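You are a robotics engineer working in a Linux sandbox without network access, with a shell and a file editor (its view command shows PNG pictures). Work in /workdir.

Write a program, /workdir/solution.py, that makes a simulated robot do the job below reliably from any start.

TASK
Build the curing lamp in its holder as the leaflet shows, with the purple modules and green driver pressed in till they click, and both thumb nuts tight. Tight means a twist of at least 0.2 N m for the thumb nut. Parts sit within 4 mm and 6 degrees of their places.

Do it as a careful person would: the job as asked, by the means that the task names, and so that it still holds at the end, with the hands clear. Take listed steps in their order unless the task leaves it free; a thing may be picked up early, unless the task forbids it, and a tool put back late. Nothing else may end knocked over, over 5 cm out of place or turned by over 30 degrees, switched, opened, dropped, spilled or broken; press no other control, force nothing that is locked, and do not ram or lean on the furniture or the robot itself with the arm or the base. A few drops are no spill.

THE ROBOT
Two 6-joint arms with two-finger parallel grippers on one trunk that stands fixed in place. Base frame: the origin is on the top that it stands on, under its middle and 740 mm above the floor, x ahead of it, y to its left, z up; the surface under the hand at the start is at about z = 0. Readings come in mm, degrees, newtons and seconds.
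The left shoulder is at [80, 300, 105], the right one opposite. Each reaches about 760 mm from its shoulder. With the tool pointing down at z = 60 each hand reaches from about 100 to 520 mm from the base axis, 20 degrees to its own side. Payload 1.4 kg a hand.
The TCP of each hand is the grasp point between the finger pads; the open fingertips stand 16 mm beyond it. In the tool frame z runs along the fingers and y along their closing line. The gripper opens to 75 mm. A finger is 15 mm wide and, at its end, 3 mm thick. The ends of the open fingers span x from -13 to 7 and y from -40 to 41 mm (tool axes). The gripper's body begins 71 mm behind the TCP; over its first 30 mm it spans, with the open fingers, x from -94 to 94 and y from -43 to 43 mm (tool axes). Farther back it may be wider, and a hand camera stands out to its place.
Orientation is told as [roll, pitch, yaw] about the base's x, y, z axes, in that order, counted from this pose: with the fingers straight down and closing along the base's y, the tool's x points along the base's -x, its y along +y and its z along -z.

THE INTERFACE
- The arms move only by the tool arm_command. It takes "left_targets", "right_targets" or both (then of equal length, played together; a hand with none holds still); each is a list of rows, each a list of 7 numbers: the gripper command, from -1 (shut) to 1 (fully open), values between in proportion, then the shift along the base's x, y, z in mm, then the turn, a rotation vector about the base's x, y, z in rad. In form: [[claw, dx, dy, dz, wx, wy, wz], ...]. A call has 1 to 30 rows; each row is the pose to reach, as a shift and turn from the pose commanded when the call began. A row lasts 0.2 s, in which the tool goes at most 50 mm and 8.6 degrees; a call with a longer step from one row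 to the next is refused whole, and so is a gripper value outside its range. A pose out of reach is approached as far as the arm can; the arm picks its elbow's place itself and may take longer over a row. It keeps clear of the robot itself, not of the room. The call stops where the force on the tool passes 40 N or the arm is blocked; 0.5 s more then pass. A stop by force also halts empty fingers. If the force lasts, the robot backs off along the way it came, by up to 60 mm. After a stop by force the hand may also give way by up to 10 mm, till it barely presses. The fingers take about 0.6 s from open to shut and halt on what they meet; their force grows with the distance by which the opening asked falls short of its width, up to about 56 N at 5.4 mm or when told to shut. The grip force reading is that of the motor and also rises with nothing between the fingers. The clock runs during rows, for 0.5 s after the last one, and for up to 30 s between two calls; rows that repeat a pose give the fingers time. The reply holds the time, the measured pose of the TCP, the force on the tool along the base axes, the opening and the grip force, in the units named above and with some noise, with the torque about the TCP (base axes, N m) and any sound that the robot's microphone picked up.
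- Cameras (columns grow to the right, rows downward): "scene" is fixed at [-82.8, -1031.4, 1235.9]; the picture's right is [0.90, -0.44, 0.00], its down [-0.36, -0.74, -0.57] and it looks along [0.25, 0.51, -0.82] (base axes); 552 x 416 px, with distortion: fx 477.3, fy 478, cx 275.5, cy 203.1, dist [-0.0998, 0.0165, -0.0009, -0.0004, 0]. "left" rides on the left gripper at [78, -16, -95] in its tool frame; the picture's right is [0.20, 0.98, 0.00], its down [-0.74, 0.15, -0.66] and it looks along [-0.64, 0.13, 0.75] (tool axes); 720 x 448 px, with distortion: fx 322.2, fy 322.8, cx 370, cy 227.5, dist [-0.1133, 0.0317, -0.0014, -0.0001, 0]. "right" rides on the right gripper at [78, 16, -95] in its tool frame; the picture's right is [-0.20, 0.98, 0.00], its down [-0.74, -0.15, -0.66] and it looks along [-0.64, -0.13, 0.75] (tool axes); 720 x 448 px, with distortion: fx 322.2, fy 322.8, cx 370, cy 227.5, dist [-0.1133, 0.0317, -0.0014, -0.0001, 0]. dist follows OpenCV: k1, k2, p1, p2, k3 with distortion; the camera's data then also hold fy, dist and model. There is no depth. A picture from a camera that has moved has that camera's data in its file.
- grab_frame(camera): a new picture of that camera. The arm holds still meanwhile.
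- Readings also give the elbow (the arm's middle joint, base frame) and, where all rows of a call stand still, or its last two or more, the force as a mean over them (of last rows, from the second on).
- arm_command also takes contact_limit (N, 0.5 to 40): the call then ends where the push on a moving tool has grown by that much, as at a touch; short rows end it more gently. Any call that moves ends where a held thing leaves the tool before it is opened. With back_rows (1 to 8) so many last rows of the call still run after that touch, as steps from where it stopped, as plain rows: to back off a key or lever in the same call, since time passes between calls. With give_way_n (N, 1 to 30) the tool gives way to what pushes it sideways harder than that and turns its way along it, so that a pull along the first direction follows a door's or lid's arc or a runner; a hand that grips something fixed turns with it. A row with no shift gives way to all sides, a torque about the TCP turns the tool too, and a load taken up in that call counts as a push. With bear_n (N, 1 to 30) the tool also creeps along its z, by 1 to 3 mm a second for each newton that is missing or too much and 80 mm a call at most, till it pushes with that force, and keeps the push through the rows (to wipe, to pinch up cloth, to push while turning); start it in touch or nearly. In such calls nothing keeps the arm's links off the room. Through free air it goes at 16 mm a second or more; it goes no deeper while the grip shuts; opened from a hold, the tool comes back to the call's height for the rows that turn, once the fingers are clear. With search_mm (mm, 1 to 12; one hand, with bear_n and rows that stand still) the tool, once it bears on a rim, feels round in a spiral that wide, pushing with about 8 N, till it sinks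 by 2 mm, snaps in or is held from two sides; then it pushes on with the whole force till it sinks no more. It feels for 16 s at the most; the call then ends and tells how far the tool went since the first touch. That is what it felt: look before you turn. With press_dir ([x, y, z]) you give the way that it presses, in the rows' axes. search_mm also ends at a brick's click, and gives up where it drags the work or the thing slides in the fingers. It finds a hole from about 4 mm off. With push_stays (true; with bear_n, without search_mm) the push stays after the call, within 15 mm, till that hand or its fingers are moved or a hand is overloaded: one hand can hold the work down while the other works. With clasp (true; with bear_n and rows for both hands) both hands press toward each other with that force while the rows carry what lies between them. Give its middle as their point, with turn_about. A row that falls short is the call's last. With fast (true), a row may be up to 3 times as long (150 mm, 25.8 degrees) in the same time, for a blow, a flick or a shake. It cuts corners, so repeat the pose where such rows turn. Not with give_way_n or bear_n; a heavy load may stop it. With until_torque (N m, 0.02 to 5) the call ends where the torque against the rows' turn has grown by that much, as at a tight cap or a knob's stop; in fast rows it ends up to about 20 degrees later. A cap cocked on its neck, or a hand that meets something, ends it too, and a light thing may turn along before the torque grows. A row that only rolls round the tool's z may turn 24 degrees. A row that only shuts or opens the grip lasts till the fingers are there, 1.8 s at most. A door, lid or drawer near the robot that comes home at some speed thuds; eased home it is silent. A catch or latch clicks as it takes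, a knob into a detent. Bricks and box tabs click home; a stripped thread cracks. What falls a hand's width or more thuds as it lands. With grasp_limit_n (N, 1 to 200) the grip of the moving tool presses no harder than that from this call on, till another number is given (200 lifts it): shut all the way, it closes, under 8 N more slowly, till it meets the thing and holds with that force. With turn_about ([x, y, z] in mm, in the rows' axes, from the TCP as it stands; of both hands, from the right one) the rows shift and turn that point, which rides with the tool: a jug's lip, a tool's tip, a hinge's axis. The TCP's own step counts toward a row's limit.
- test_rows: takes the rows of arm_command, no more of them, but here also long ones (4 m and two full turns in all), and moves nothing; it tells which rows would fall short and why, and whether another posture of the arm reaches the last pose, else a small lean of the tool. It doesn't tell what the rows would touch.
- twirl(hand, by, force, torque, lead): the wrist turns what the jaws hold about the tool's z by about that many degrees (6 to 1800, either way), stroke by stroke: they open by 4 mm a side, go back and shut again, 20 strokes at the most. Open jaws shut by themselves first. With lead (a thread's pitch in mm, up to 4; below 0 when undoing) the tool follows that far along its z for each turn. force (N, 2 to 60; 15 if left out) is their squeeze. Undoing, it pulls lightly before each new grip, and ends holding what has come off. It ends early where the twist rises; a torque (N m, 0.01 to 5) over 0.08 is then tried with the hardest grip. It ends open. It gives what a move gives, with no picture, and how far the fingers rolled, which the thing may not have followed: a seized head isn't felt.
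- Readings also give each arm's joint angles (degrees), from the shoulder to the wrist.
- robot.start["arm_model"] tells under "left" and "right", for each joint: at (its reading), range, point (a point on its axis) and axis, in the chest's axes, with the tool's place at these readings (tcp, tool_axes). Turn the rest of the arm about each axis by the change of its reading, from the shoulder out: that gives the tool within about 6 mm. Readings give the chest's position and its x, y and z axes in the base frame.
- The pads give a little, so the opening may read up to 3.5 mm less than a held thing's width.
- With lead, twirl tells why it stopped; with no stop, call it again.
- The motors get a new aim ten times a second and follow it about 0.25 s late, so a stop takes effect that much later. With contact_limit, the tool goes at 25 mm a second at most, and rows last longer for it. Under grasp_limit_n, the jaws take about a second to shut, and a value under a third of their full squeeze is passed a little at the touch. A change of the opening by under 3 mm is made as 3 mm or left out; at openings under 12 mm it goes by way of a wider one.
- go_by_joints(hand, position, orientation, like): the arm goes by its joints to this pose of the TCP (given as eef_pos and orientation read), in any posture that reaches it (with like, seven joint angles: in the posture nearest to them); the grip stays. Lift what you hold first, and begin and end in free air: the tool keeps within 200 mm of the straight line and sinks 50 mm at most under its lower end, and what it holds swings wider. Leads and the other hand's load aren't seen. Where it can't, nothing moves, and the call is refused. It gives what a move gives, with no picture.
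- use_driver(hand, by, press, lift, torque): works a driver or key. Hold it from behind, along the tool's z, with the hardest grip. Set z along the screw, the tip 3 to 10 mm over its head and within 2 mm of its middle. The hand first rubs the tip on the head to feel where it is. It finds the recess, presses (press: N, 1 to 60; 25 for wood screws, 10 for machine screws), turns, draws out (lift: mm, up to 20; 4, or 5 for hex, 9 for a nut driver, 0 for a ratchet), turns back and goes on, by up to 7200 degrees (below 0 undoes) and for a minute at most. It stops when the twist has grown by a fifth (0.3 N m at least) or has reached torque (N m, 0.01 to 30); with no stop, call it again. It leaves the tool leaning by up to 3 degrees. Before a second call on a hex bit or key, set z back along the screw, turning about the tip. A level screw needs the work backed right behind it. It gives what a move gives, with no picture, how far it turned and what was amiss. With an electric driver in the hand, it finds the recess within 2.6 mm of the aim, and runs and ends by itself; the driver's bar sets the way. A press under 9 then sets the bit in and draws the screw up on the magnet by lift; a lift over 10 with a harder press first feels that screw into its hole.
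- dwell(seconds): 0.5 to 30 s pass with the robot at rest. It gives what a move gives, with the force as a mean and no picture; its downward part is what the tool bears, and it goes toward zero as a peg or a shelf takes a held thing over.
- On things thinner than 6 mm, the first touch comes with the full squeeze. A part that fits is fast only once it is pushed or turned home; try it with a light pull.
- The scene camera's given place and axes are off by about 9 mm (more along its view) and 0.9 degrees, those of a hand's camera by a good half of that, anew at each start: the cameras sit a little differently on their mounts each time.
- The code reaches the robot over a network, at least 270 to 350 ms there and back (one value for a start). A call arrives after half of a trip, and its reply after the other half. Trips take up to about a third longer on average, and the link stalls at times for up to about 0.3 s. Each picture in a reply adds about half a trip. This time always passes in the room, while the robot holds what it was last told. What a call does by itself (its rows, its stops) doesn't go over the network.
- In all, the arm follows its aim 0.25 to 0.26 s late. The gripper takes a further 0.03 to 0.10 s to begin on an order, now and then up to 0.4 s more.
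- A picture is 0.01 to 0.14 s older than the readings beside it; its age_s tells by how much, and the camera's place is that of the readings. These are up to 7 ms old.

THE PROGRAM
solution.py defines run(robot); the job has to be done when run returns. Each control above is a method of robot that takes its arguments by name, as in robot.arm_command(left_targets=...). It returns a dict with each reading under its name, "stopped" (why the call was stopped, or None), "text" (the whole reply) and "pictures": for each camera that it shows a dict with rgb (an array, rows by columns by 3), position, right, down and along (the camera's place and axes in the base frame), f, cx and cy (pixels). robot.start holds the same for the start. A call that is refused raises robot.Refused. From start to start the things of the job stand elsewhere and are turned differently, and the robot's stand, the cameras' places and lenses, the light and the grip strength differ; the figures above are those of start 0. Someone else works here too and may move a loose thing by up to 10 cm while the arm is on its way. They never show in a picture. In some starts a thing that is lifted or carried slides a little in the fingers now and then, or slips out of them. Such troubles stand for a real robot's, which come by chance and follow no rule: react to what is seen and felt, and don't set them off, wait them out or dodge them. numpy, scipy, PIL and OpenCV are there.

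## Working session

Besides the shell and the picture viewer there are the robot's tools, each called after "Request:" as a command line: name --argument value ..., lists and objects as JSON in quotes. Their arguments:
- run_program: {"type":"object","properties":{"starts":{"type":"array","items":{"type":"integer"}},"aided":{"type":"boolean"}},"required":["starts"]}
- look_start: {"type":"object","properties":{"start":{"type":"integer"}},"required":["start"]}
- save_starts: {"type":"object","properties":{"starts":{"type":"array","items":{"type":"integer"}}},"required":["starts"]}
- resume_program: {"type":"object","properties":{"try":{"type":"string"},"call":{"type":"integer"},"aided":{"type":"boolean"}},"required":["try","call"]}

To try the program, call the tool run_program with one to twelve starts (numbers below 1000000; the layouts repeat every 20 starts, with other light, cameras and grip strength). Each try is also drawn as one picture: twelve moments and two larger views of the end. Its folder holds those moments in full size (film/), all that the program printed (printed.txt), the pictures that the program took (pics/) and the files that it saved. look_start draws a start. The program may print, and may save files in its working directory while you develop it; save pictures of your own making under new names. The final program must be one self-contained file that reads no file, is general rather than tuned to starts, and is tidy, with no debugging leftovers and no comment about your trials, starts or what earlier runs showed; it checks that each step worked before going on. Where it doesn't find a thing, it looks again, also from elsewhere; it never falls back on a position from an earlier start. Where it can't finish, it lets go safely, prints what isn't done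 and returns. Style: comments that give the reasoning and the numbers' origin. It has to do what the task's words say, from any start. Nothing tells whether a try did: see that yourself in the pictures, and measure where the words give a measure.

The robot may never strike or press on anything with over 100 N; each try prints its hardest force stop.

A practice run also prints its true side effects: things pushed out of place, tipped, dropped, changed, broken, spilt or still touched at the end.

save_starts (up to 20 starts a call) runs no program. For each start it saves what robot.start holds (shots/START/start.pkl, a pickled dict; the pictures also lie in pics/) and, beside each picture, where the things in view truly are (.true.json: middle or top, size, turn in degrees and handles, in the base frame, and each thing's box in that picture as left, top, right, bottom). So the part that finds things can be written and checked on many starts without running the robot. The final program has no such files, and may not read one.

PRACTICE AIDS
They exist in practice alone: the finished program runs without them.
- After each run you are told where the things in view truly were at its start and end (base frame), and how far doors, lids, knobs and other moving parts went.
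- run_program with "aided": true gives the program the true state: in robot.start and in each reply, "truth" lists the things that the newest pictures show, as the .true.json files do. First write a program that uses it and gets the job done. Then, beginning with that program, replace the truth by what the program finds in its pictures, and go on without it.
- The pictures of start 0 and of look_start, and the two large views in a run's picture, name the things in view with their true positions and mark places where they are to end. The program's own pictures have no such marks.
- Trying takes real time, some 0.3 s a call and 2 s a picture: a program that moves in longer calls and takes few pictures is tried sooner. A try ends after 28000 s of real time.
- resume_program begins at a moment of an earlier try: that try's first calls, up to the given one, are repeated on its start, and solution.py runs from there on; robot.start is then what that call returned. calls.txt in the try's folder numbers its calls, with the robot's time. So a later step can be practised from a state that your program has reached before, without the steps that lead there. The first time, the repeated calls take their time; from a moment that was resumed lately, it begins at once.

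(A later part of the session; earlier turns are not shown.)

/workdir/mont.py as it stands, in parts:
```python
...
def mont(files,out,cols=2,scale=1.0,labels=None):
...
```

Request:
run_program --starts '[300,301,302,303,304,305,306,307,308,309,313,318]'

```text
start 300: the program ran to its end; ended at 1073 s after 450 calls; force stops 0; side effects: none; picture: runs/045_start300/film.png
truly, at the start (base frame, mm): reflector middle [297.0, 132.0, 18.0], turned -109.0 degrees; reflector middle [275.0, 66.0, 18.0], turned -109.0 degrees; reflector middle [252.0, -1.0, 18.0], turned -109.0 degrees; lamp housing middle [345.0, 42.0, 32.0], turned -109.0 degrees; rod lens middle [322.0, -670.0, 22.0], turned 1.0 degrees; glare hood middle [393.0, -669.0, 16.0], turned -89.0 degrees; light module middle [234.0, 154.0, 11.0], turned -109.0 degrees; light module middle [211.0, 87.0, 11.0], turned -109.0 degrees; light module middle [189.0, 21.0, 11.0], turned -109.0 degrees; thumb nut middle [252.0, -677.0, 12.0], turned -89.0 degrees; thumb nut middle [254.0, -747.0, 12.0], turned -89.0 degrees; driver block middle [255.0, -597.0, 22.0], turned -89.0 degrees; finned lamp base middle [310.0, -300.0, 60.0], turned -90.0 degrees; leaflet middle [618.0, -400.0, 133.0], turned -76.0 degrees; kitting tray middle [282.0, 63.0, 7.0], turned -109.0 degrees; lens cradle middle [322.0, -670.0, 12.0], turned -89.0 degrees
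truly, at the end (base frame, mm): reflector middle [311.0, -233.0, 65.0], turned 160.0 degrees; reflector middle [311.0, -313.0, 65.0], turned 161.0 degrees; reflector middle [311.0, -273.0, 65.0], turned -170.0 degrees; lamp housing middle [311.0, -275.0, 74.0], turned -90.0 degrees; rod lens middle [312.0, -276.0, 92.0], turned -176.0 degrees; glare hood middle [311.0, -275.0, 95.0], turned 90.0 degrees; light module middle [311.0, -234.0, 53.0], turned 175.0 degrees; light module middle [311.0, -314.0, 53.0], turned -169.0 degrees; light module middle [311.0, -274.0, 53.0], turned -138.0 degrees; thumb nut middle [311.0, -352.0, 115.0], turned -127.0 degrees; thumb nut middle [311.0, -196.0, 115.0], turned -165.0 degrees; driver block middle [311.0, -399.0, 64.0], turned -90.0 degrees; lens cradle middle [322.0, -670.0, 12.0], turned -89.0 degrees; kitting tray middle [327.0, -670.0, 7.0], turned -89.0 degrees; finned lamp base middle [311.0, -299.0, 60.0], turned -90.0 degrees
Done: 4 clicks heard, nuts tightened to 0.41 0.44 N m

start 301: the program ran to its end; ended at 1146 s after 462 calls; force stops 0; side effects: none; picture: runs/045_start301/film.png
truly, at the start (base frame, mm): reflector middle [244.0, 84.0, 18.0], turned -60.0 degrees; reflector middle [279.0, 24.0, 18.0], turned -60.0 degrees; reflector middle [314.0, -37.0, 18.0], turned -60.0 degrees; lamp housing middle [343.0, 61.0, 32.0], turned -60.0 degrees; rod lens middle [279.0, -649.0, 22.0], turned -2.0 degrees; glare hood middle [350.0, -652.0, 16.0], turned -93.0 degrees; light module middle [186.0, 51.0, 11.0], turned -60.0 degrees; light module middle [221.0, -10.0, 11.0], turned -60.0 degrees; light module middle [256.0, -71.0, 11.0], turned -60.0 degrees; thumb nut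 middle [209.0, -650.0, 12.0], turned -93.0 degrees; thumb nut middle [206.0, -720.0, 12.0], turned -93.0 degrees; driver block middle [218.0, -571.0, 22.0], turned -93.0 degrees; finned lamp base middle [310.0, -300.0, 60.0], turned -90.0 degrees; leaflet middle [604.0, -257.0, 133.0], turned -89.0 degrees; kitting tray middle [286.0, 28.0, 7.0], turned -60.0 degrees; lens cradle middle [279.0, -649.0, 12.0], turned -93.0 degrees
truly, at the end (base frame, mm): reflector middle [311.0, -273.0, 65.0], turned -166.0 degrees; reflector middle [311.0, -314.0, 65.0], turned -120.0 degrees; reflector middle [311.0, -234.0, 65.0], turned -151.0 degrees; lamp housing middle [310.0, -275.0, 74.0], turned -90.0 degrees; rod lens middle [311.0, -274.0, 92.0], turned 0.0 degrees; glare hood middle [312.0, -275.0, 95.0], turned 90.0 degrees; light module middle [311.0, -314.0, 53.0], turned -120.0 degrees; light module middle [311.0, -274.0, 53.0], turned -90.0 degrees; light module middle [311.0, -234.0, 53.0], turned -76.0 degrees; thumb nut middle [311.0, -352.0, 115.0], turned -140.0 degrees; thumb nut middle [311.0, -196.0, 115.0], turned -110.0 degrees; driver block middle [311.0, -399.0, 64.0], turned -90.0 degrees; lens cradle middle [278.0, -649.0, 12.0], turned -93.0 degrees; kitting tray middle [284.0, -649.0, 7.0], turned -93.0 degrees; finned lamp base middle [311.0, -299.0, 60.0], turned -90.0 degrees
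Done: 4 clicks heard, nuts tightened to 0.44 0.42 N m

start 302: the program ran to its end; ended at 1143 s after 473 calls; force stops 0; side effects: none; picture: runs/045_start302/film.png
truly, at the start (base frame, mm): reflector middle [331.0, 313.0, 18.0], turned -106.0 degrees; reflector middle [311.0, 246.0, 18.0], turned -106.0 degrees; reflector middle [292.0, 179.0, 18.0], turned -106.0 degrees; lamp housing middle [382.0, 225.0, 32.0], turned -106.0 degrees; rod lens middle [307.0, -425.0, 22.0], turned -14.0 degrees; glare hood middle [376.0, -443.0, 16.0], turned -104.0 degrees; light module middle [267.0, 332.0, 11.0], turned -106.0 degrees; light module middle [247.0, 265.0, 11.0], turned -106.0 degrees; light module middle [227.0, 198.0, 11.0], turned -106.0 degrees; thumb nut middle [238.0, -413.0, 12.0], turned -104.0 degrees; thumb nut middle [221.0, -481.0, 12.0], turned -104.0 degrees; driver block middle [262.0, -337.0, 22.0], turned -104.0 degrees; kitting tray middle [319.0, 244.0, 7.0], turned -106.0 degrees; lens cradle middle [307.0, -425.0, 12.0], turned -104.0 degrees; kitting tray middle [312.0, -427.0, 7.0], turned -104.0 degrees; finned lamp base middle [310.0, -100.0, 60.0], turned -90.0 degrees
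truly, at the end (base frame, mm): lamp housing middle [311.0, -74.0, 74.0], turned 90.0 degrees; rod lens middle [312.0, -74.0, 92.0], turned 0.0 degrees; glare hood middle [311.0, -75.0, 95.0], turned -90.0 degrees; thumb nut middle [311.0, 4.0, 115.0], turned -150.0 degrees; thumb nut middle [311.0, -152.0, 115.0], turned -134.0 degrees; driver block middle [311.0, -199.0, 64.0], turned -90.0 degrees; lens cradle middle [306.0, -425.0, 12.0], turned -104.0 degrees; kitting tray middle [312.0, -427.0, 7.0], turned -104.0 degrees; kitting tray middle [319.0, 244.0, 7.0], turned -106.0 degrees
Done: 4 clicks heard, nuts tightened to 0.43 0.36 N m

start 303: the program ran to its end; ended at 1048 s after 438 calls; force stops 0; side effects: none; picture: runs/045_start303/film.png
truly, at the start (base frame, mm): reflector middle [266.0, 125.0, 18.0], turned -71.0 degrees; reflector middle [310.0, -8.0, 18.0], turned -71.0 degrees; lamp housing middle [358.0, 82.0, 32.0], turned -71.0 degrees; rod lens middle [272.0, -625.0, 22.0], turned -23.0 degrees; glare hood middle [337.0, -653.0, 16.0], turned -113.0 degrees; light module middle [202.0, 104.0, 11.0], turned -71.0 degrees; light module middle [225.0, 37.0, 11.0], turned -71.0 degrees; thumb nut middle [205.0, -602.0, 12.0], turned -113.0 degrees; thumb nut middle [178.0, -667.0, 12.0], turned -113.0 degrees; driver block middle [241.0, -531.0, 22.0], turned -113.0 degrees; finned lamp base middle [310.0, -300.0, 60.0], turned -90.0 degrees; leaflet middle [615.0, -311.0, 133.0], turned -79.0 degrees; kitting tray middle [296.0, 61.0, 7.0], turned -71.0 degrees; lens cradle middle [272.0, -625.0, 12.0], turned -113.0 degrees; kitting tray middle [276.0, -627.0, 7.0], turned -113.0 degrees
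truly, at the end (base frame, mm): reflector middle [311.0, -234.0, 65.0], turned -163.0 degrees; reflector middle [310.0, -314.0, 65.0], turned -117.0 degrees; reflector middle [311.0, -274.0, 65.0], turned -147.0 degrees; lamp housing middle [310.0, -274.0, 74.0], turned -90.0 degrees; rod lens middle [310.0, -276.0, 92.0], turned -180.0 degrees; glare hood middle [311.0, -276.0, 96.0], turned 90.0 degrees; light module middle [310.0, -234.0, 53.0], turned -86.0 degrees; light module middle [310.0, -314.0, 53.0], turned -116.0 degrees; light module middle [310.0, -274.0, 53.0], turned -87.0 degrees; thumb nut middle [311.0, -196.0, 116.0], turned -16.0 degrees; thumb nut middle [310.0, -352.0, 116.0], turned -28.0 degrees; driver block middle [309.0, -399.0, 64.0], turned -91.0 degrees; lens cradle middle [271.0, -625.0, 12.0], turned -113.0 degrees; kitting tray middle [276.0, -627.0, 7.0], turned -113.0 degrees; finned lamp base middle [310.0, -299.0, 60.0], turned -90.0 degrees
Done: 4 clicks heard, nuts tightened to 0.36 0.41 N m

start 304: the program ran to its end; ended at 1119 s after 475 calls; force stops 0; side effects: none; picture: runs/045_start304/film.png
truly, at the start (base frame, mm): reflector middle [315.0, 379.0, 18.0], turned -103.0 degrees; reflector middle [299.0, 311.0, 18.0], turned -103.0 degrees; reflector middle [282.0, 243.0, 18.0], turned -103.0 degrees; lamp housing middle [371.0, 294.0, 32.0], turned -103.0 degrees; rod lens middle [308.0, -360.0, 22.0], turned 3.0 degrees; glare hood middle [379.0, -356.0, 16.0], turned -87.0 degrees; light module middle [250.0, 395.0, 11.0], turned -103.0 degrees; light module middle [234.0, 327.0, 11.0], turned -103.0 degrees; light module middle [217.0, 259.0, 11.0], turned -103.0 degrees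; thumb nut middle [239.0, -368.0, 12.0], turned -87.0 degrees; thumb nut middle [242.0, -438.0, 12.0], turned -87.0 degrees; driver block middle [240.0, -288.0, 22.0], turned -87.0 degrees; kitting tray middle [306.0, 309.0, 7.0], turned -103.0 degrees; lens cradle middle [308.0, -360.0, 12.0], turned -87.0 degrees; kitting tray middle [313.0, -360.0, 7.0], turned -87.0 degrees; leaflet middle [629.0, -113.0, 133.0], turned -75.0 degrees
truly, at the end (base frame, mm): lamp housing middle [311.0, 25.0, 74.0], turned 90.0 degrees; rod lens middle [311.0, 26.0, 92.0], turned 0.0 degrees; glare hood middle [311.0, 25.0, 95.0], turned -90.0 degrees; thumb nut middle [311.0, 104.0, 115.0], turned -153.0 degrees; thumb nut middle [311.0, -52.0, 115.0], turned -145.0 degrees; driver block middle [311.0, -99.0, 64.0], turned -90.0 degrees; lens cradle middle [308.0, -360.0, 12.0], turned -87.0 degrees; kitting tray middle [313.0, -360.0, 7.0], turned -87.0 degrees; kitting tray middle [306.0, 309.0, 7.0], turned -103.0 degrees
Done: 4 clicks heard, nuts tightened to 0.39 0.5 N m

start 305: the program ran to its end; ended at 1077 s after 442 calls; force stops 0; side effects: none; picture: runs/045_start305/film.png
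truly, at the start (base frame, mm): reflector middle [349.0, 441.0, 18.0], turned -93.0 degrees; reflector middle [346.0, 371.0, 18.0], turned -93.0 degrees; reflector middle [343.0, 302.0, 18.0], turned -93.0 degrees; lamp housing middle [420.0, 368.0, 32.0], turned -93.0 degrees; rod lens middle [287.0, -325.0, 22.0], turned -18.0 degrees; glare hood middle [354.0, -347.0, 16.0], turned -108.0 degrees; light module middle [282.0, 445.0, 11.0], turned -93.0 degrees; light module middle [279.0, 375.0, 11.0], turned -93.0 degrees; light module middle [276.0, 305.0, 11.0], turned -93.0 degrees; thumb nut middle [218.0, -308.0, 12.0], turned -108.0 degrees; thumb nut middle [197.0, -375.0, 12.0], turned -108.0 degrees; driver block middle [248.0, -234.0, 22.0], turned -108.0 degrees; kitting tray middle [354.0, 371.0, 7.0], turned -93.0 degrees; lens cradle middle [287.0, -325.0, 12.0], turned -108.0 degrees; kitting tray middle [291.0, -326.0, 7.0], turned -108.0 degrees; leaflet middle [600.0, -140.0, 133.0], turned -78.0 degrees
truly, at the end (base frame, mm): lamp housing middle [311.0, 25.0, 74.0], turned 90.0 degrees; rod lens middle [310.0, 26.0, 92.0], turned -179.0 degrees; glare hood middle [310.0, 25.0, 95.0], turned -90.0 degrees; thumb nut middle [311.0, 104.0, 115.0], turned 141.0 degrees; thumb nut middle [311.0, -52.0, 115.0], turned -166.0 degrees; driver block middle [311.0, -99.0, 64.0], turned -90.0 degrees; lens cradle middle [286.0, -325.0, 12.0], turned -108.0 degrees; kitting tray middle [291.0, -326.0, 7.0], turned -108.0 degrees; kitting tray middle [354.0, 371.0, 7.0], turned -93.0 degrees
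Done: 4 clicks heard, nuts tightened to 0.36 0.38 N m

start 306: the program ran to its end; ended at 1143 s after 478 calls; force stops 0; side effects: none; picture: runs/045_start306/film.png
truly, at the start (base frame, mm): reflector middle [257.0, 104.0, 18.0], turned -69.0 degrees; reflector middle [282.0, 39.0, 18.0], turned -69.0 degrees; reflector middle [307.0, -27.0, 18.0], turned -69.0 degrees; lamp housing middle [351.0, 65.0, 32.0], turned -69.0 degrees; rod lens middle [271.0, -613.0, 22.0], turned -1.0 degrees; glare hood middle [342.0, -615.0, 16.0], turned -91.0 degrees; light module middle [195.0, 80.0, 11.0], turned -69.0 degrees; light module middle [219.0, 15.0, 11.0], turned -69.0 degrees; light module middle [244.0, -51.0, 11.0], turned -69.0 degrees; thumb nut middle [201.0, -617.0, 12.0], turned -91.0 degrees; thumb nut middle [199.0, -687.0, 12.0], turned -91.0 degrees; driver block middle [207.0, -537.0, 22.0], turned -91.0 degrees; finned lamp base middle [310.0, -300.0, 60.0], turned -90.0 degrees; leaflet middle [642.0, -352.0, 133.0], turned -90.0 degrees; kitting tray middle [290.0, 41.0, 7.0], turned -69.0 degrees; lens cradle middle [271.0, -613.0, 12.0], turned -91.0 degrees
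truly, at the end (base frame, mm): reflector middle [311.0, -274.0, 65.0], turned -173.0 degrees; reflector middle [311.0, -314.0, 65.0], turned -129.0 degrees; reflector middle [312.0, -235.0, 65.0], turned -144.0 degrees; lamp housing middle [311.0, -274.0, 74.0], turned -90.0 degrees; rod lens middle [312.0, -274.0, 92.0], turned -179.0 degrees; glare hood middle [312.0, -275.0, 95.0], turned 90.0 degrees; light module middle [311.0, -234.0, 53.0], turned -99.0 degrees; light module middle [311.0, -314.0, 53.0], turned -128.0 degrees; light module middle [311.0, -274.0, 53.0], turned -128.0 degrees; thumb nut middle [311.0, -352.0, 115.0], turned -150.0 degrees; thumb nut middle [311.0, -196.0, 115.0], turned -122.0 degrees; driver block middle [311.0, -399.0, 64.0], turned -90.0 degrees; lens cradle middle [271.0, -613.0, 12.0], turned -91.0 degrees; kitting tray middle [276.0, -613.0, 7.0], turned -91.0 degrees; finned lamp base middle [311.0, -299.0, 60.0], turned -90.0 degrees
Done: 4 clicks heard, nuts tightened to 0.36 0.41 N m

start 307: the program ran to its end; ended at 1039 s after 436 calls; force stops 0; side effects: none; picture: runs/045_start307/film.png
truly, at the start (base frame, mm): reflector middle [227.0, 71.0, 18.0], turned -69.0 degrees; reflector middle [252.0, 6.0, 18.0], turned -69.0 degrees; reflector middle [278.0, -59.0, 18.0], turned -69.0 degrees; lamp housing middle [321.0, 33.0, 32.0], turned -69.0 degrees; rod lens middle [287.0, -637.0, 22.0], turned -27.0 degrees; glare hood middle [350.0, -670.0, 16.0], turned -117.0 degrees; light module middle [164.0, 47.0, 11.0], turned -69.0 degrees; light module middle [190.0, -18.0, 11.0], turned -69.0 degrees; light module middle [215.0, -84.0, 11.0], turned -69.0 degrees; thumb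 nut middle [223.0, -610.0, 12.0], turned -117.0 degrees; thumb nut middle [191.0, -672.0, 12.0], turned -117.0 degrees; driver block middle [264.0, -541.0, 22.0], turned -117.0 degrees; finned lamp base middle [310.0, -300.0, 60.0], turned -90.0 degrees; leaflet middle [620.0, -396.0, 133.0], turned -103.0 degrees; kitting tray middle [260.0, 9.0, 7.0], turned -69.0 degrees; lens cradle middle [287.0, -637.0, 12.0], turned -117.0 degrees
truly, at the end (base frame, mm): reflector middle [311.0, -314.0, 65.0], turned -114.0 degrees; reflector middle [312.0, -234.0, 65.0], turned -145.0 degrees; lamp housing middle [311.0, -275.0, 74.0], turned -90.0 degrees; rod lens middle [311.0, -274.0, 92.0], turned -180.0 degrees; glare hood middle [312.0, -275.0, 95.0], turned -90.0 degrees; light module middle [311.0, -234.0, 53.0], turned -100.0 degrees; light module middle [311.0, -314.0, 53.0], turned -130.0 degrees; thumb nut middle [311.0, -196.0, 115.0], turned -132.0 degrees; thumb nut middle [311.0, -352.0, 115.0], turned -146.0 degrees; driver block middle [311.0, -399.0, 64.0], turned -90.0 degrees; lens cradle middle [287.0, -637.0, 12.0], turned -117.0 degrees; kitting tray middle [292.0, -639.0, 7.0], turned -117.0 degrees; finned lamp base middle [311.0, -299.0, 60.0], turned -90.0 degrees
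Done: 4 clicks heard, nuts tightened to 0.38 0.38 N m

start 308: the program ran to its end; ended at 1356 s after 533 calls; force stops 0; side effects: none; picture: runs/045_start308/film.png
truly, at the start (base frame, mm): reflector middle [325.0, 128.0, 18.0], turned -90.0 degrees; reflector middle [325.0, 58.0, 18.0], turned -90.0 degrees; reflector middle [325.0, -12.0, 18.0], turned -90.0 degrees; lamp housing middle [399.0, 58.0, 32.0], turned -90.0 degrees; rod lens middle [248.0, -657.0, 22.0], turned 29.0 degrees; glare hood middle [311.0, -623.0, 16.0], turned -61.0 degrees; light module middle [258.0, 128.0, 11.0], turned -90.0 degrees; light module middle [258.0, 58.0, 11.0], turned -90.0 degrees; light module middle [258.0, -12.0, 11.0], turned -90.0 degrees; thumb nut middle [189.0, -695.0, 12.0], turned -61.0 degrees; thumb nut middle [223.0, -756.0, 12.0], turned -61.0 degrees; driver block middle [155.0, -622.0, 22.0], turned -61.0 degrees; finned lamp base middle [310.0, -300.0, 60.0], turned -90.0 degrees; leaflet middle [621.0, -207.0, 133.0], turned -94.0 degrees; kitting tray middle [333.0, 58.0, 7.0], turned -90.0 degrees; kitting tray middle [253.0, -655.0, 7.0], turned -61.0 degrees
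truly, at the end (base frame, mm): lamp housing middle [311.0, -274.0, 74.0], turned -90.0 degrees; rod lens middle [311.0, -275.0, 92.0], turned 0.0 degrees; glare hood middle [312.0, -275.0, 95.0], turned 90.0 degrees; thumb nut middle [310.0, -352.0, 115.0], turned -92.0 degrees; thumb nut middle [311.0, -196.0, 115.0], turned -66.0 degrees; driver block middle [310.0, -399.0, 64.0], turned -90.0 degrees; lens cradle middle [248.0, -657.0, 12.0], turned -61.0 degrees; kitting tray middle [253.0, -655.0, 7.0], turned -61.0 degrees; finned lamp base middle [311.0, -299.0, 60.0], turned -90.0 degrees
Done: 4 clicks heard, nuts tightened to 0.36 0.39 N m

start 309: the program ran to its end; ended at 1088 s after 451 calls; force stops 0; side effects: none; picture: runs/045_start309/film.png
truly, at the start (base frame, mm): reflector middle [252.0, 121.0, 18.0], turned -103.0 degrees; reflector middle [235.0, 53.0, 18.0], turned -103.0 degrees; reflector middle [219.0, -16.0, 18.0], turned -103.0 degrees; lamp housing middle [308.0, 36.0, 32.0], turned -103.0 degrees; rod lens middle [280.0, -674.0, 22.0], turned 32.0 degrees; glare hood middle [340.0, -637.0, 16.0], turned -58.0 degrees; light module middle [186.0, 136.0, 11.0], turned -103.0 degrees; light module middle [170.0, 68.0, 11.0], turned -103.0 degrees; light module middle [154.0, 0.0, 11.0], turned -103.0 degrees; thumb nut middle [260.0, -775.0, 12.0], turned -58.0 degrees; finned lamp base middle [310.0, -300.0, 60.0], turned -90.0 degrees; leaflet middle [550.0, -192.0, 133.0], turned -90.0 degrees; kitting tray middle [243.0, 51.0, 7.0], turned -103.0 degrees; kitting tray middle [284.0, -672.0, 7.0], turned -58.0 degrees; lens cradle middle [280.0, -674.0, 12.0], turned -58.0 degrees
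truly, at the end (base frame, mm): reflector middle [311.0, -233.0, 65.0], turned -179.0 degrees; reflector middle [311.0, -314.0, 65.0], turned 166.0 degrees; reflector middle [312.0, -274.0, 65.0], turned -163.0 degrees; lamp housing middle [310.0, -275.0, 74.0], turned -90.0 degrees; rod lens middle [311.0, -273.0, 92.0], turned -180.0 degrees; glare hood middle [311.0, -274.0, 95.0], turned 90.0 degrees; light module middle [311.0, -274.0, 53.0], turned -149.0 degrees; light module middle [311.0, -234.0, 53.0], turned -176.0 degrees; light module middle [311.0, -314.0, 53.0], turned -163.0 degrees; thumb nut middle [311.0, -352.0, 115.0], turned -118.0 degrees; thumb nut middle [311.0, -196.0, 115.0], turned -58.0 degrees; driver block middle [311.0, -399.0, 64.0], turned 90.0 degrees; lens cradle middle [280.0, -674.0, 12.0], turned -58.0 degrees; kitting tray middle [284.0, -672.0, 7.0], turned -58.0 degrees; finned lamp base middle [311.0, -299.0, 60.0], turned -90.0 degrees
Done: 4 clicks heard, nuts tightened to 0.43 0.37 N m

start 313: the program ran to its end; ended at 1135 s after 473 calls; force stops 0; side effects: none; picture: runs/045_start313/film.png
truly, at the start (base frame, mm): reflector middle [306.0, 169.0, 18.0], turned -101.0 degrees; reflector middle [294.0, 100.0, 18.0], turned -101.0 degrees; reflector middle [281.0, 31.0, 18.0], turned -101.0 degrees; lamp housing middle [366.0, 86.0, 32.0], turned -101.0 degrees; rod lens middle [192.0, -613.0, 22.0], turned -18.0 degrees; glare hood middle [259.0, -635.0, 16.0], turned -108.0 degrees; light module middle [241.0, 181.0, 11.0], turned -101.0 degrees; light module middle [228.0, 112.0, 11.0], turned -101.0 degrees; light module middle [215.0, 43.0, 11.0], turned -101.0 degrees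; thumb nut middle [123.0, -597.0, 12.0], turned -108.0 degrees; thumb nut middle [102.0, -663.0, 12.0], turned -108.0 degrees; driver block middle [153.0, -522.0, 22.0], turned -108.0 degrees; finned lamp base middle [260.0, -250.0, 60.0], turned -90.0 degrees; leaflet middle [591.0, -268.0, 133.0], turned -85.0 degrees; kitting tray middle [301.0, 98.0, 7.0], turned -101.0 degrees; lens cradle middle [192.0, -613.0, 12.0], turned -108.0 degrees
truly, at the end (base frame, mm): reflector middle [261.0, -184.0, 65.0], turned -69.0 degrees; reflector middle [260.0, -223.0, 65.0], turned -177.0 degrees; reflector middle [260.0, -264.0, 65.0], turned -164.0 degrees; lamp housing middle [261.0, -225.0, 74.0], turned -89.0 degrees; rod lens middle [261.0, -224.0, 92.0], turned -177.0 degrees; glare hood middle [261.0, -224.0, 95.0], turned 90.0 degrees; light module middle [260.0, -184.0, 53.0], turned -131.0 degrees; light module middle [260.0, -224.0, 53.0], turned 170.0 degrees; light module middle [260.0, -264.0, 53.0], turned -132.0 degrees; thumb nut middle [260.0, -146.0, 115.0], turned -78.0 degrees; thumb nut middle [260.0, -302.0, 115.0], turned -107.0 degrees; driver block middle [260.0, -349.0, 64.0], turned 90.0 degrees; lens cradle middle [192.0, -613.0, 12.0], turned -108.0 degrees; kitting tray middle [196.0, -615.0, 7.0], turned -108.0 degrees; finned lamp base middle [260.0, -249.0, 60.0], turned -90.0 degrees
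Done: 4 clicks heard, nuts tightened to 0.39 0.42 N m

start 318: the program ran to its end; ended at 1128 s after 486 calls; force stops 0; side effects: none; picture: runs/045_start318/film.png
truly, at the start (base frame, mm): reflector middle [300.0, 447.0, 18.0], turned -100.0 degrees; reflector middle [288.0, 378.0, 18.0], turned -100.0 degrees; reflector middle [276.0, 309.0, 18.0], turned -100.0 degrees; lamp housing middle [361.0, 366.0, 32.0], turned -100.0 degrees; rod lens middle [318.0, -268.0, 22.0], turned 11.0 degrees; glare hood middle [387.0, -255.0, 16.0], turned -79.0 degrees; light module middle [234.0, 458.0, 11.0], turned -100.0 degrees; light module middle [222.0, 389.0, 11.0], turned -100.0 degrees; light module middle [210.0, 320.0, 11.0], turned -100.0 degrees; thumb nut middle [250.0, -286.0, 12.0], turned -79.0 degrees; thumb nut middle [263.0, -355.0, 12.0], turned -79.0 degrees; driver block middle [240.0, -206.0, 22.0], turned -79.0 degrees; lens cradle middle [318.0, -268.0, 12.0], turned -79.0 degrees; kitting tray middle [323.0, -267.0, 7.0], turned -79.0 degrees; kitting tray middle [296.0, 377.0, 7.0], turned -100.0 degrees; finned lamp base middle [310.0, 50.0, 60.0], turned -90.0 degrees
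truly, at the end (base frame, mm): lamp housing middle [312.0, 75.0, 74.0], turned 90.0 degrees; rod lens middle [312.0, 76.0, 92.0], turned 0.0 degrees; glare hood middle [311.0, 76.0, 95.0], turned -89.0 degrees; thumb nut middle [311.0, 154.0, 115.0], turned -179.0 degrees; thumb nut middle [311.0, -2.0, 115.0], turned -151.0 degrees; driver block middle [311.0, -49.0, 64.0], turned -90.0 degrees; kitting tray middle [296.0, 377.0, 7.0], turned -100.0 degrees; lens cradle middle [316.0, -268.0, 12.0], turned -79.0 degrees; kitting tray middle [323.0, -267.0, 7.0], turned -79.0 degrees
Done: 4 clicks heard, nuts tightened to 0.36 0.38 N m
```

```bash
cd /workdir && for s in 300 301 302 303 304 305 306 307 308 309 313 318; do echo $s $(ls runs/045_start$s/pics/*.png | wc -l) $(grep -c go_by runs/045_start$s/calls.txt); done; ls runs/045_start308/pics | head -20; cat mont.py; head -5 runs/045_start308/calls.txt
```

```text
300 86 2
301 90 2
302 87 2
303 89 2
304 86 2
305 90 2
306 95 3
307 84 2
308 115 2
309 90 2
313 91 2
318 89 3
000_left.json
000_left.png
000_right.json
000_right.png
000_scene.json
000_scene.png
004_right.json
004_right.png
006_right.json
006_right.png
009_right.json
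009_right.png
012_right.json
012_right.png
014_right.json
014_right.png
019_left.json
019_left.png
021_left.json
021_left.png
import sys,cv2,numpy as np,os
def mont(files,out,cols=2,scale=1.0,labels=None):
    ims=[]
    for i,f in enumerate(files):
        im=cv2.imread(f) if isinstance(f,str) else f.copy()
        if scale!=1: im=cv2.resize(im,None,fx=scale,fy=scale,interpolation=cv2.INTER_CUBIC if scale>1 else cv2.INTER_AREA)
        lab=labels[i] if labels else (os.path.basename(f) if isinstance(f,str) else str(i))
        cv2.putText(im,lab,(5,18),0,0.55,(0,0,255),2)
        ims.append(im)
    h=max(i.shape[0] for i in ims); w=max(i.shape[1] for i in ims)
    ims=[cv2.copyMakeBorder(i,0,h-i.shape[0],0,w-i.shape[1],cv2.BORDER_CONSTANT) for i in ims]
    while len(ims)%cols: ims.append(np.zeros_like(ims[0]))
    cv2.imwrite(out,np.vstack([np.hstack(ims[i:i+cols]) for i in range(0,len(ims),cols)]))
if __name__=='__main__':
    mont(sys.argv[4:],sys.argv[1],int(sys.argv[2]),float(sys.argv[3]))
1 4.5 s arm_command
2 7.2 s arm_command
3 7.6 s grab_frame
4 10.9 s arm_command
5 11.3 s grab_frame
```

```bash
cd /workdir && cat > t51.py <<'E'
import sys,glob,os
from mont import mont
s=sys.argv[1];a,b=int(sys.argv[2]),int(sys.argv[3])
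fs=[f for f in sorted(glob.glob(f'runs/{s}/pics/*.png')) if not os.path.basename(f).startswith('000')][a:b]
mont(fs,'v/m.png',int(sys.argv[4]),float(sys.argv[5]))
print(len(fs))
E
python t51.py 045_start308 10 115 10 0.27; cp v/m.png v/m308.png
```

```text
102
```

View /workdir/v/m308.png

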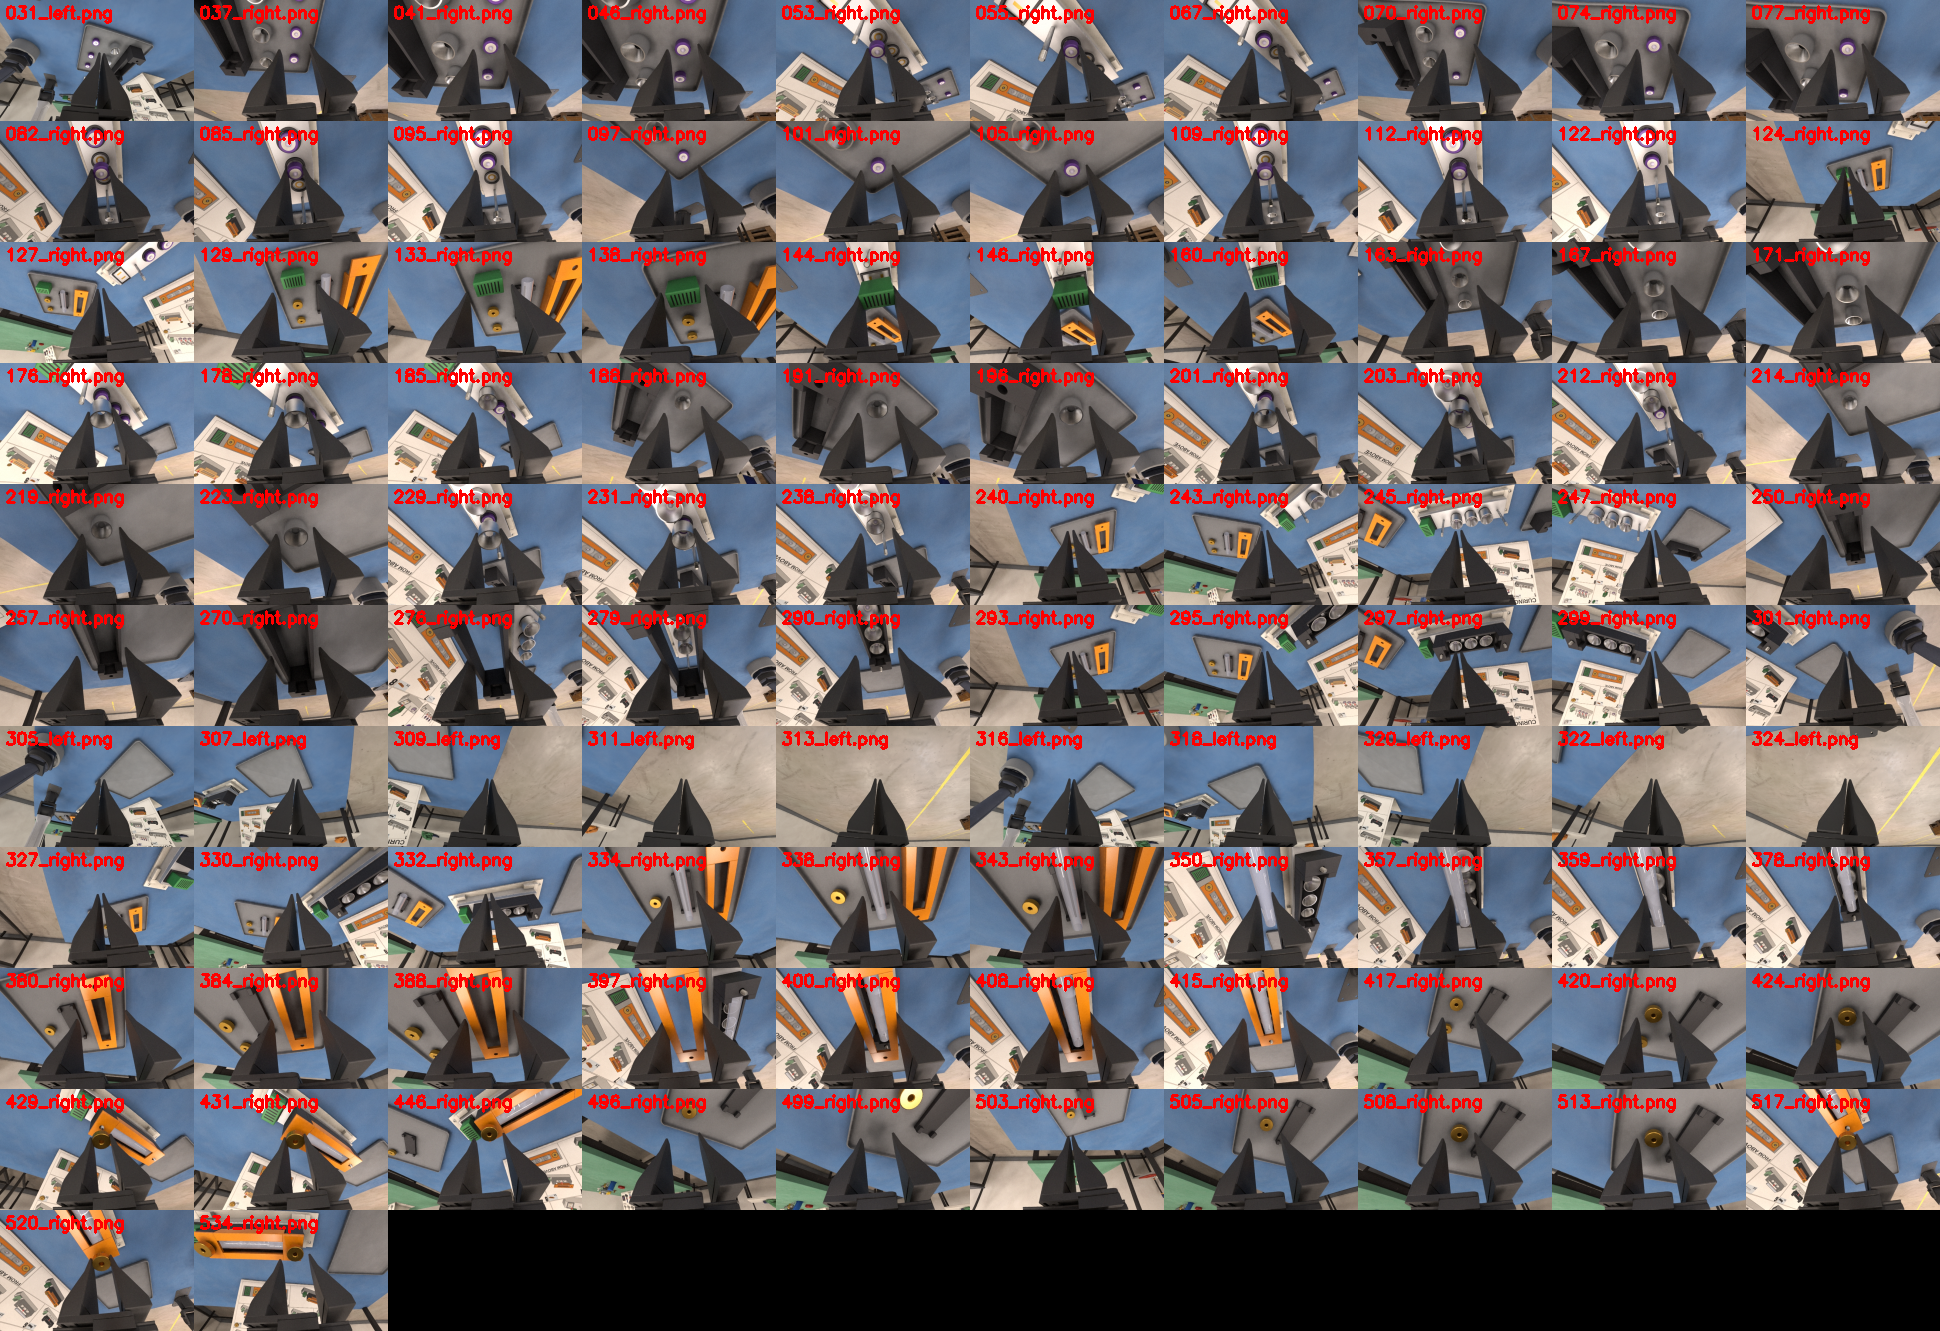

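```bash
cd /workdir && for s in 306 318; do grep -n -B2 -A2 go_by runs/045_start$s/calls.txt | tr '\n' '|'; echo; done; python t51.py 045_start306 10 115 10 0.24; cp v/m.png v/m306.png; python t51.py 045_start318 10 115 10 0.24; cp v/m.png v/m318.png
```

```text
314-314 786.9 s arm_command|315-315 789.3 s arm_command|316:316 790.4 s go_by_joints|317-317 792.0 s arm_command|318-318 793.3 s arm_command|--|380-380 936.3 s arm_command|381-381 938.4 s arm_command|382:382 939.6 s go_by_joints|383-383 941.1 s arm_command|384-384 942.9 s arm_command|--|463-463 1117.9 s arm_command|464-464 1120.1 s arm_command|465:465 1121.2 s go_by_joints|466-466 1122.6 s arm_command|467-467 1124.6 s arm_command|
341-341 812.0 s arm_command|342-342 816.9 s arm_command|343:343 818.0 s go_by_joints|344-344 819.4 s arm_command|345-345 822.8 s arm_command|--|383-383 904.2 s arm_command|384-384 907.5 s arm_command|385:385 908.5 s go_by_joints|386-386 909.9 s arm_command|387-387 911.9 s arm_command|--|471-471 1100.2 s arm_command|472-472 1103.9 s arm_command|473:473 1105.0 s go_by_joints|474-474 1106.4 s arm_command|475-475 1109.7 s arm_command|
82
76
```

View /workdir/v/m306.png

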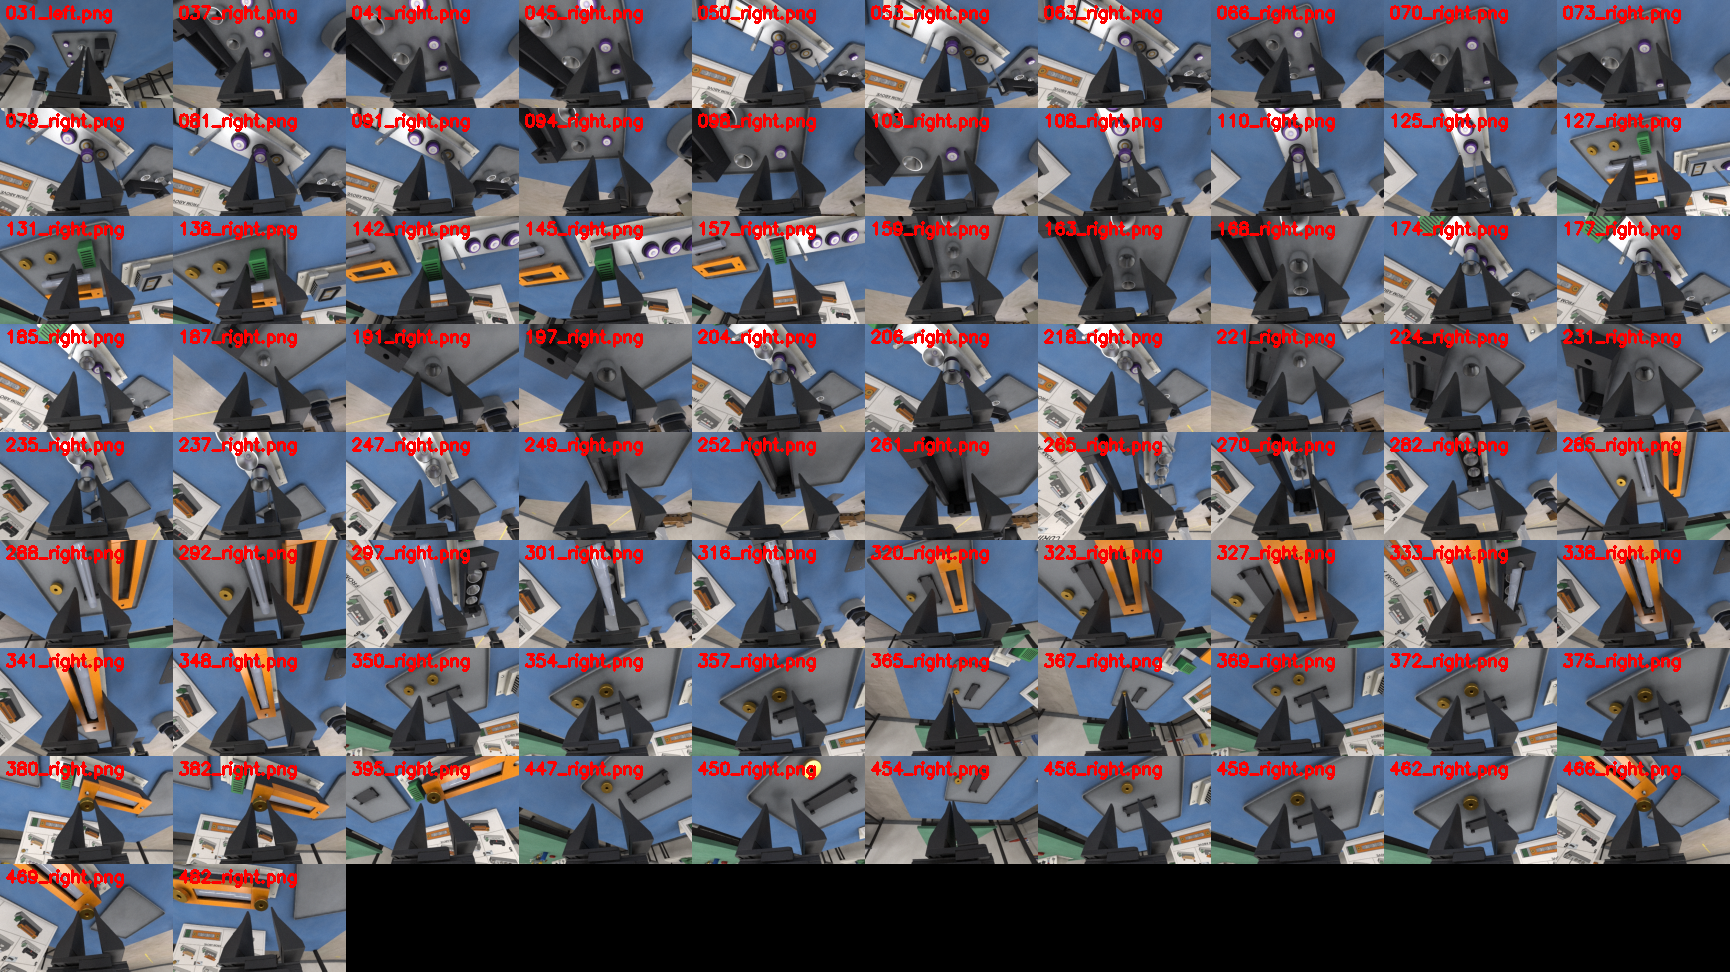

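View /workdir/v/m318.png

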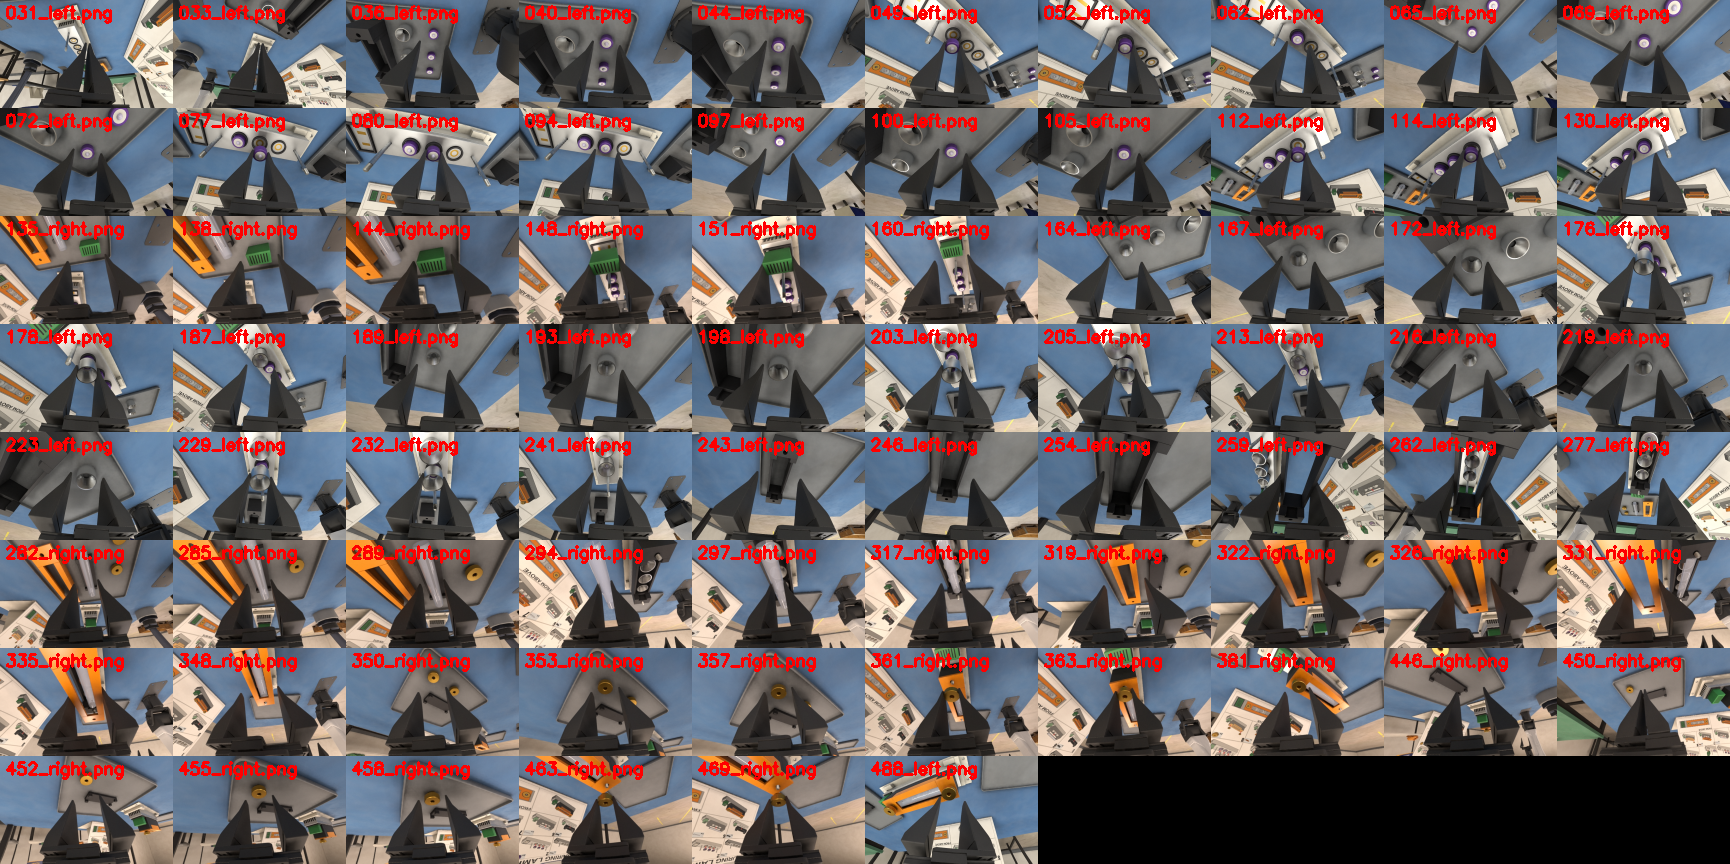

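```bash
cd /workdir && cat > t52.py <<'E'
import glob,os,json,numpy as np
from mont import mont
out=[];lab=[]
for s in (302,304,305,307,308,318):
    fs=[f for f in sorted(glob.glob(f'runs/045_start{s}/pics/*.png')) if not os.path.basename(f).startswith('000')]
    x0,y0={302:(310,-100),304:(310,0),305:(310,0),307:(310,-300),308:(310,-300),318:(310,50)}[s]
    import cv2
    # the views in which a long part is held aside: first picture after a pick far from the lamp
    org=[((lambda im:((im[...,2]>170)&(im[...,0]<70)&(im[...,1]>70)&(im[...,1]<170)).mean())(cv2.imread(f).astype(int))) for f in fs]
    k=next(i for i in range(50,len(fs)) if org[i]>0.05 and org[i+1]>0.05 and org[i+2]>0.05 and org[i+3]>0.04 and org[i+4]>0.04)
    for j in (k-3,):
        out.append(fs[j]);lab.append(f'{s} '+os.path.basename(fs[j]))
mont(out,'v/m.png',3,0.7,lab)
E
python t52.py
```

```text
Traceback (most recent call last):
  File "/workdir/t52.py", line 10, in <module>
    k=next(i for i in range(50,len(fs)) if org[i]>0.05 and org[i+1]>0.05 and org[i+2]>0.05 and org[i+3]>0.04 and org[i+4]>0.04)
StopIteration
```

View /workdir/v/m.png

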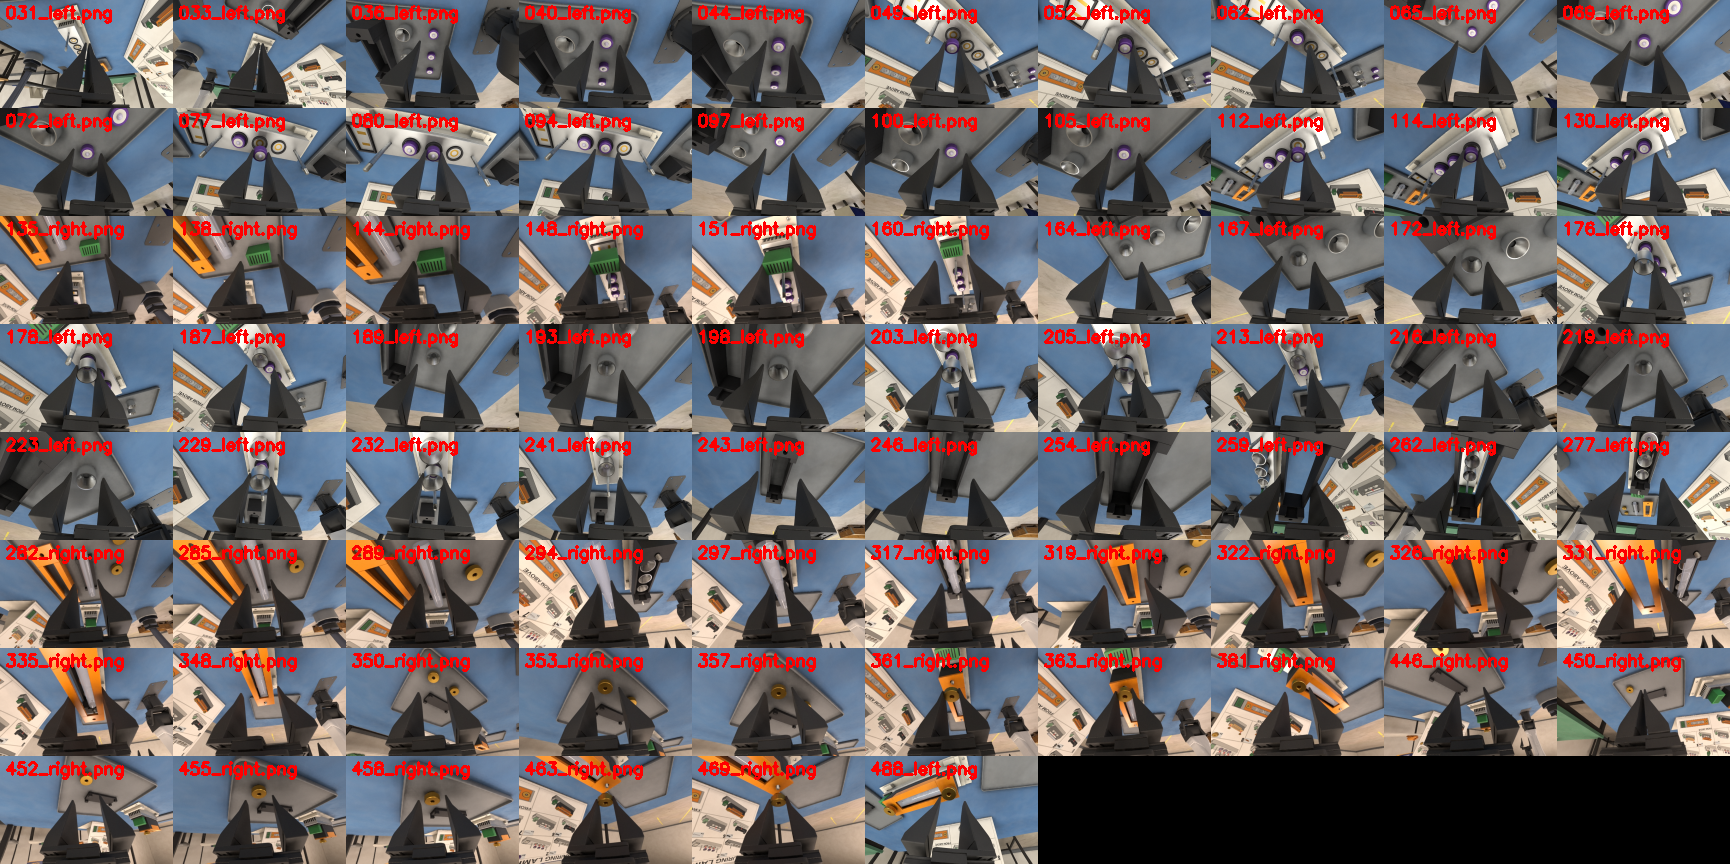

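```bash
cd /workdir && cat > t52.py <<'E'
import glob,os,json,numpy as np
from mont import mont
out=[];lab=[]
for s in (302,304,305,307):
    fs=[f for f in sorted(glob.glob(f'runs/045_start{s}/pics/*.png')) if not os.path.basename(f).startswith('000')]
    y0={302:-100,304:0,305:0,307:-300}[s]
    near=[]
    for f in fs:
        j=json.load(open(f[:-4]+'.json'));p=np.array(j['position']);a=np.array(j['along'])
        hit=p+a*(60-p[2])/a[2]
        if 215<int(os.path.basename(f)[:3])<310 and np.linalg.norm(hit[:2]-(310,y0+25))<150: near.append(f)
    near=near[-9:][:6]
    near+=[near[-1]]*(6-len(near))
    out+=near;lab+=[f'{s} '+os.path.basename(f) for f in near]
mont(out,'v/m2.png',6,0.42,lab)
E
python t52.py
```

```text
(no output)
```

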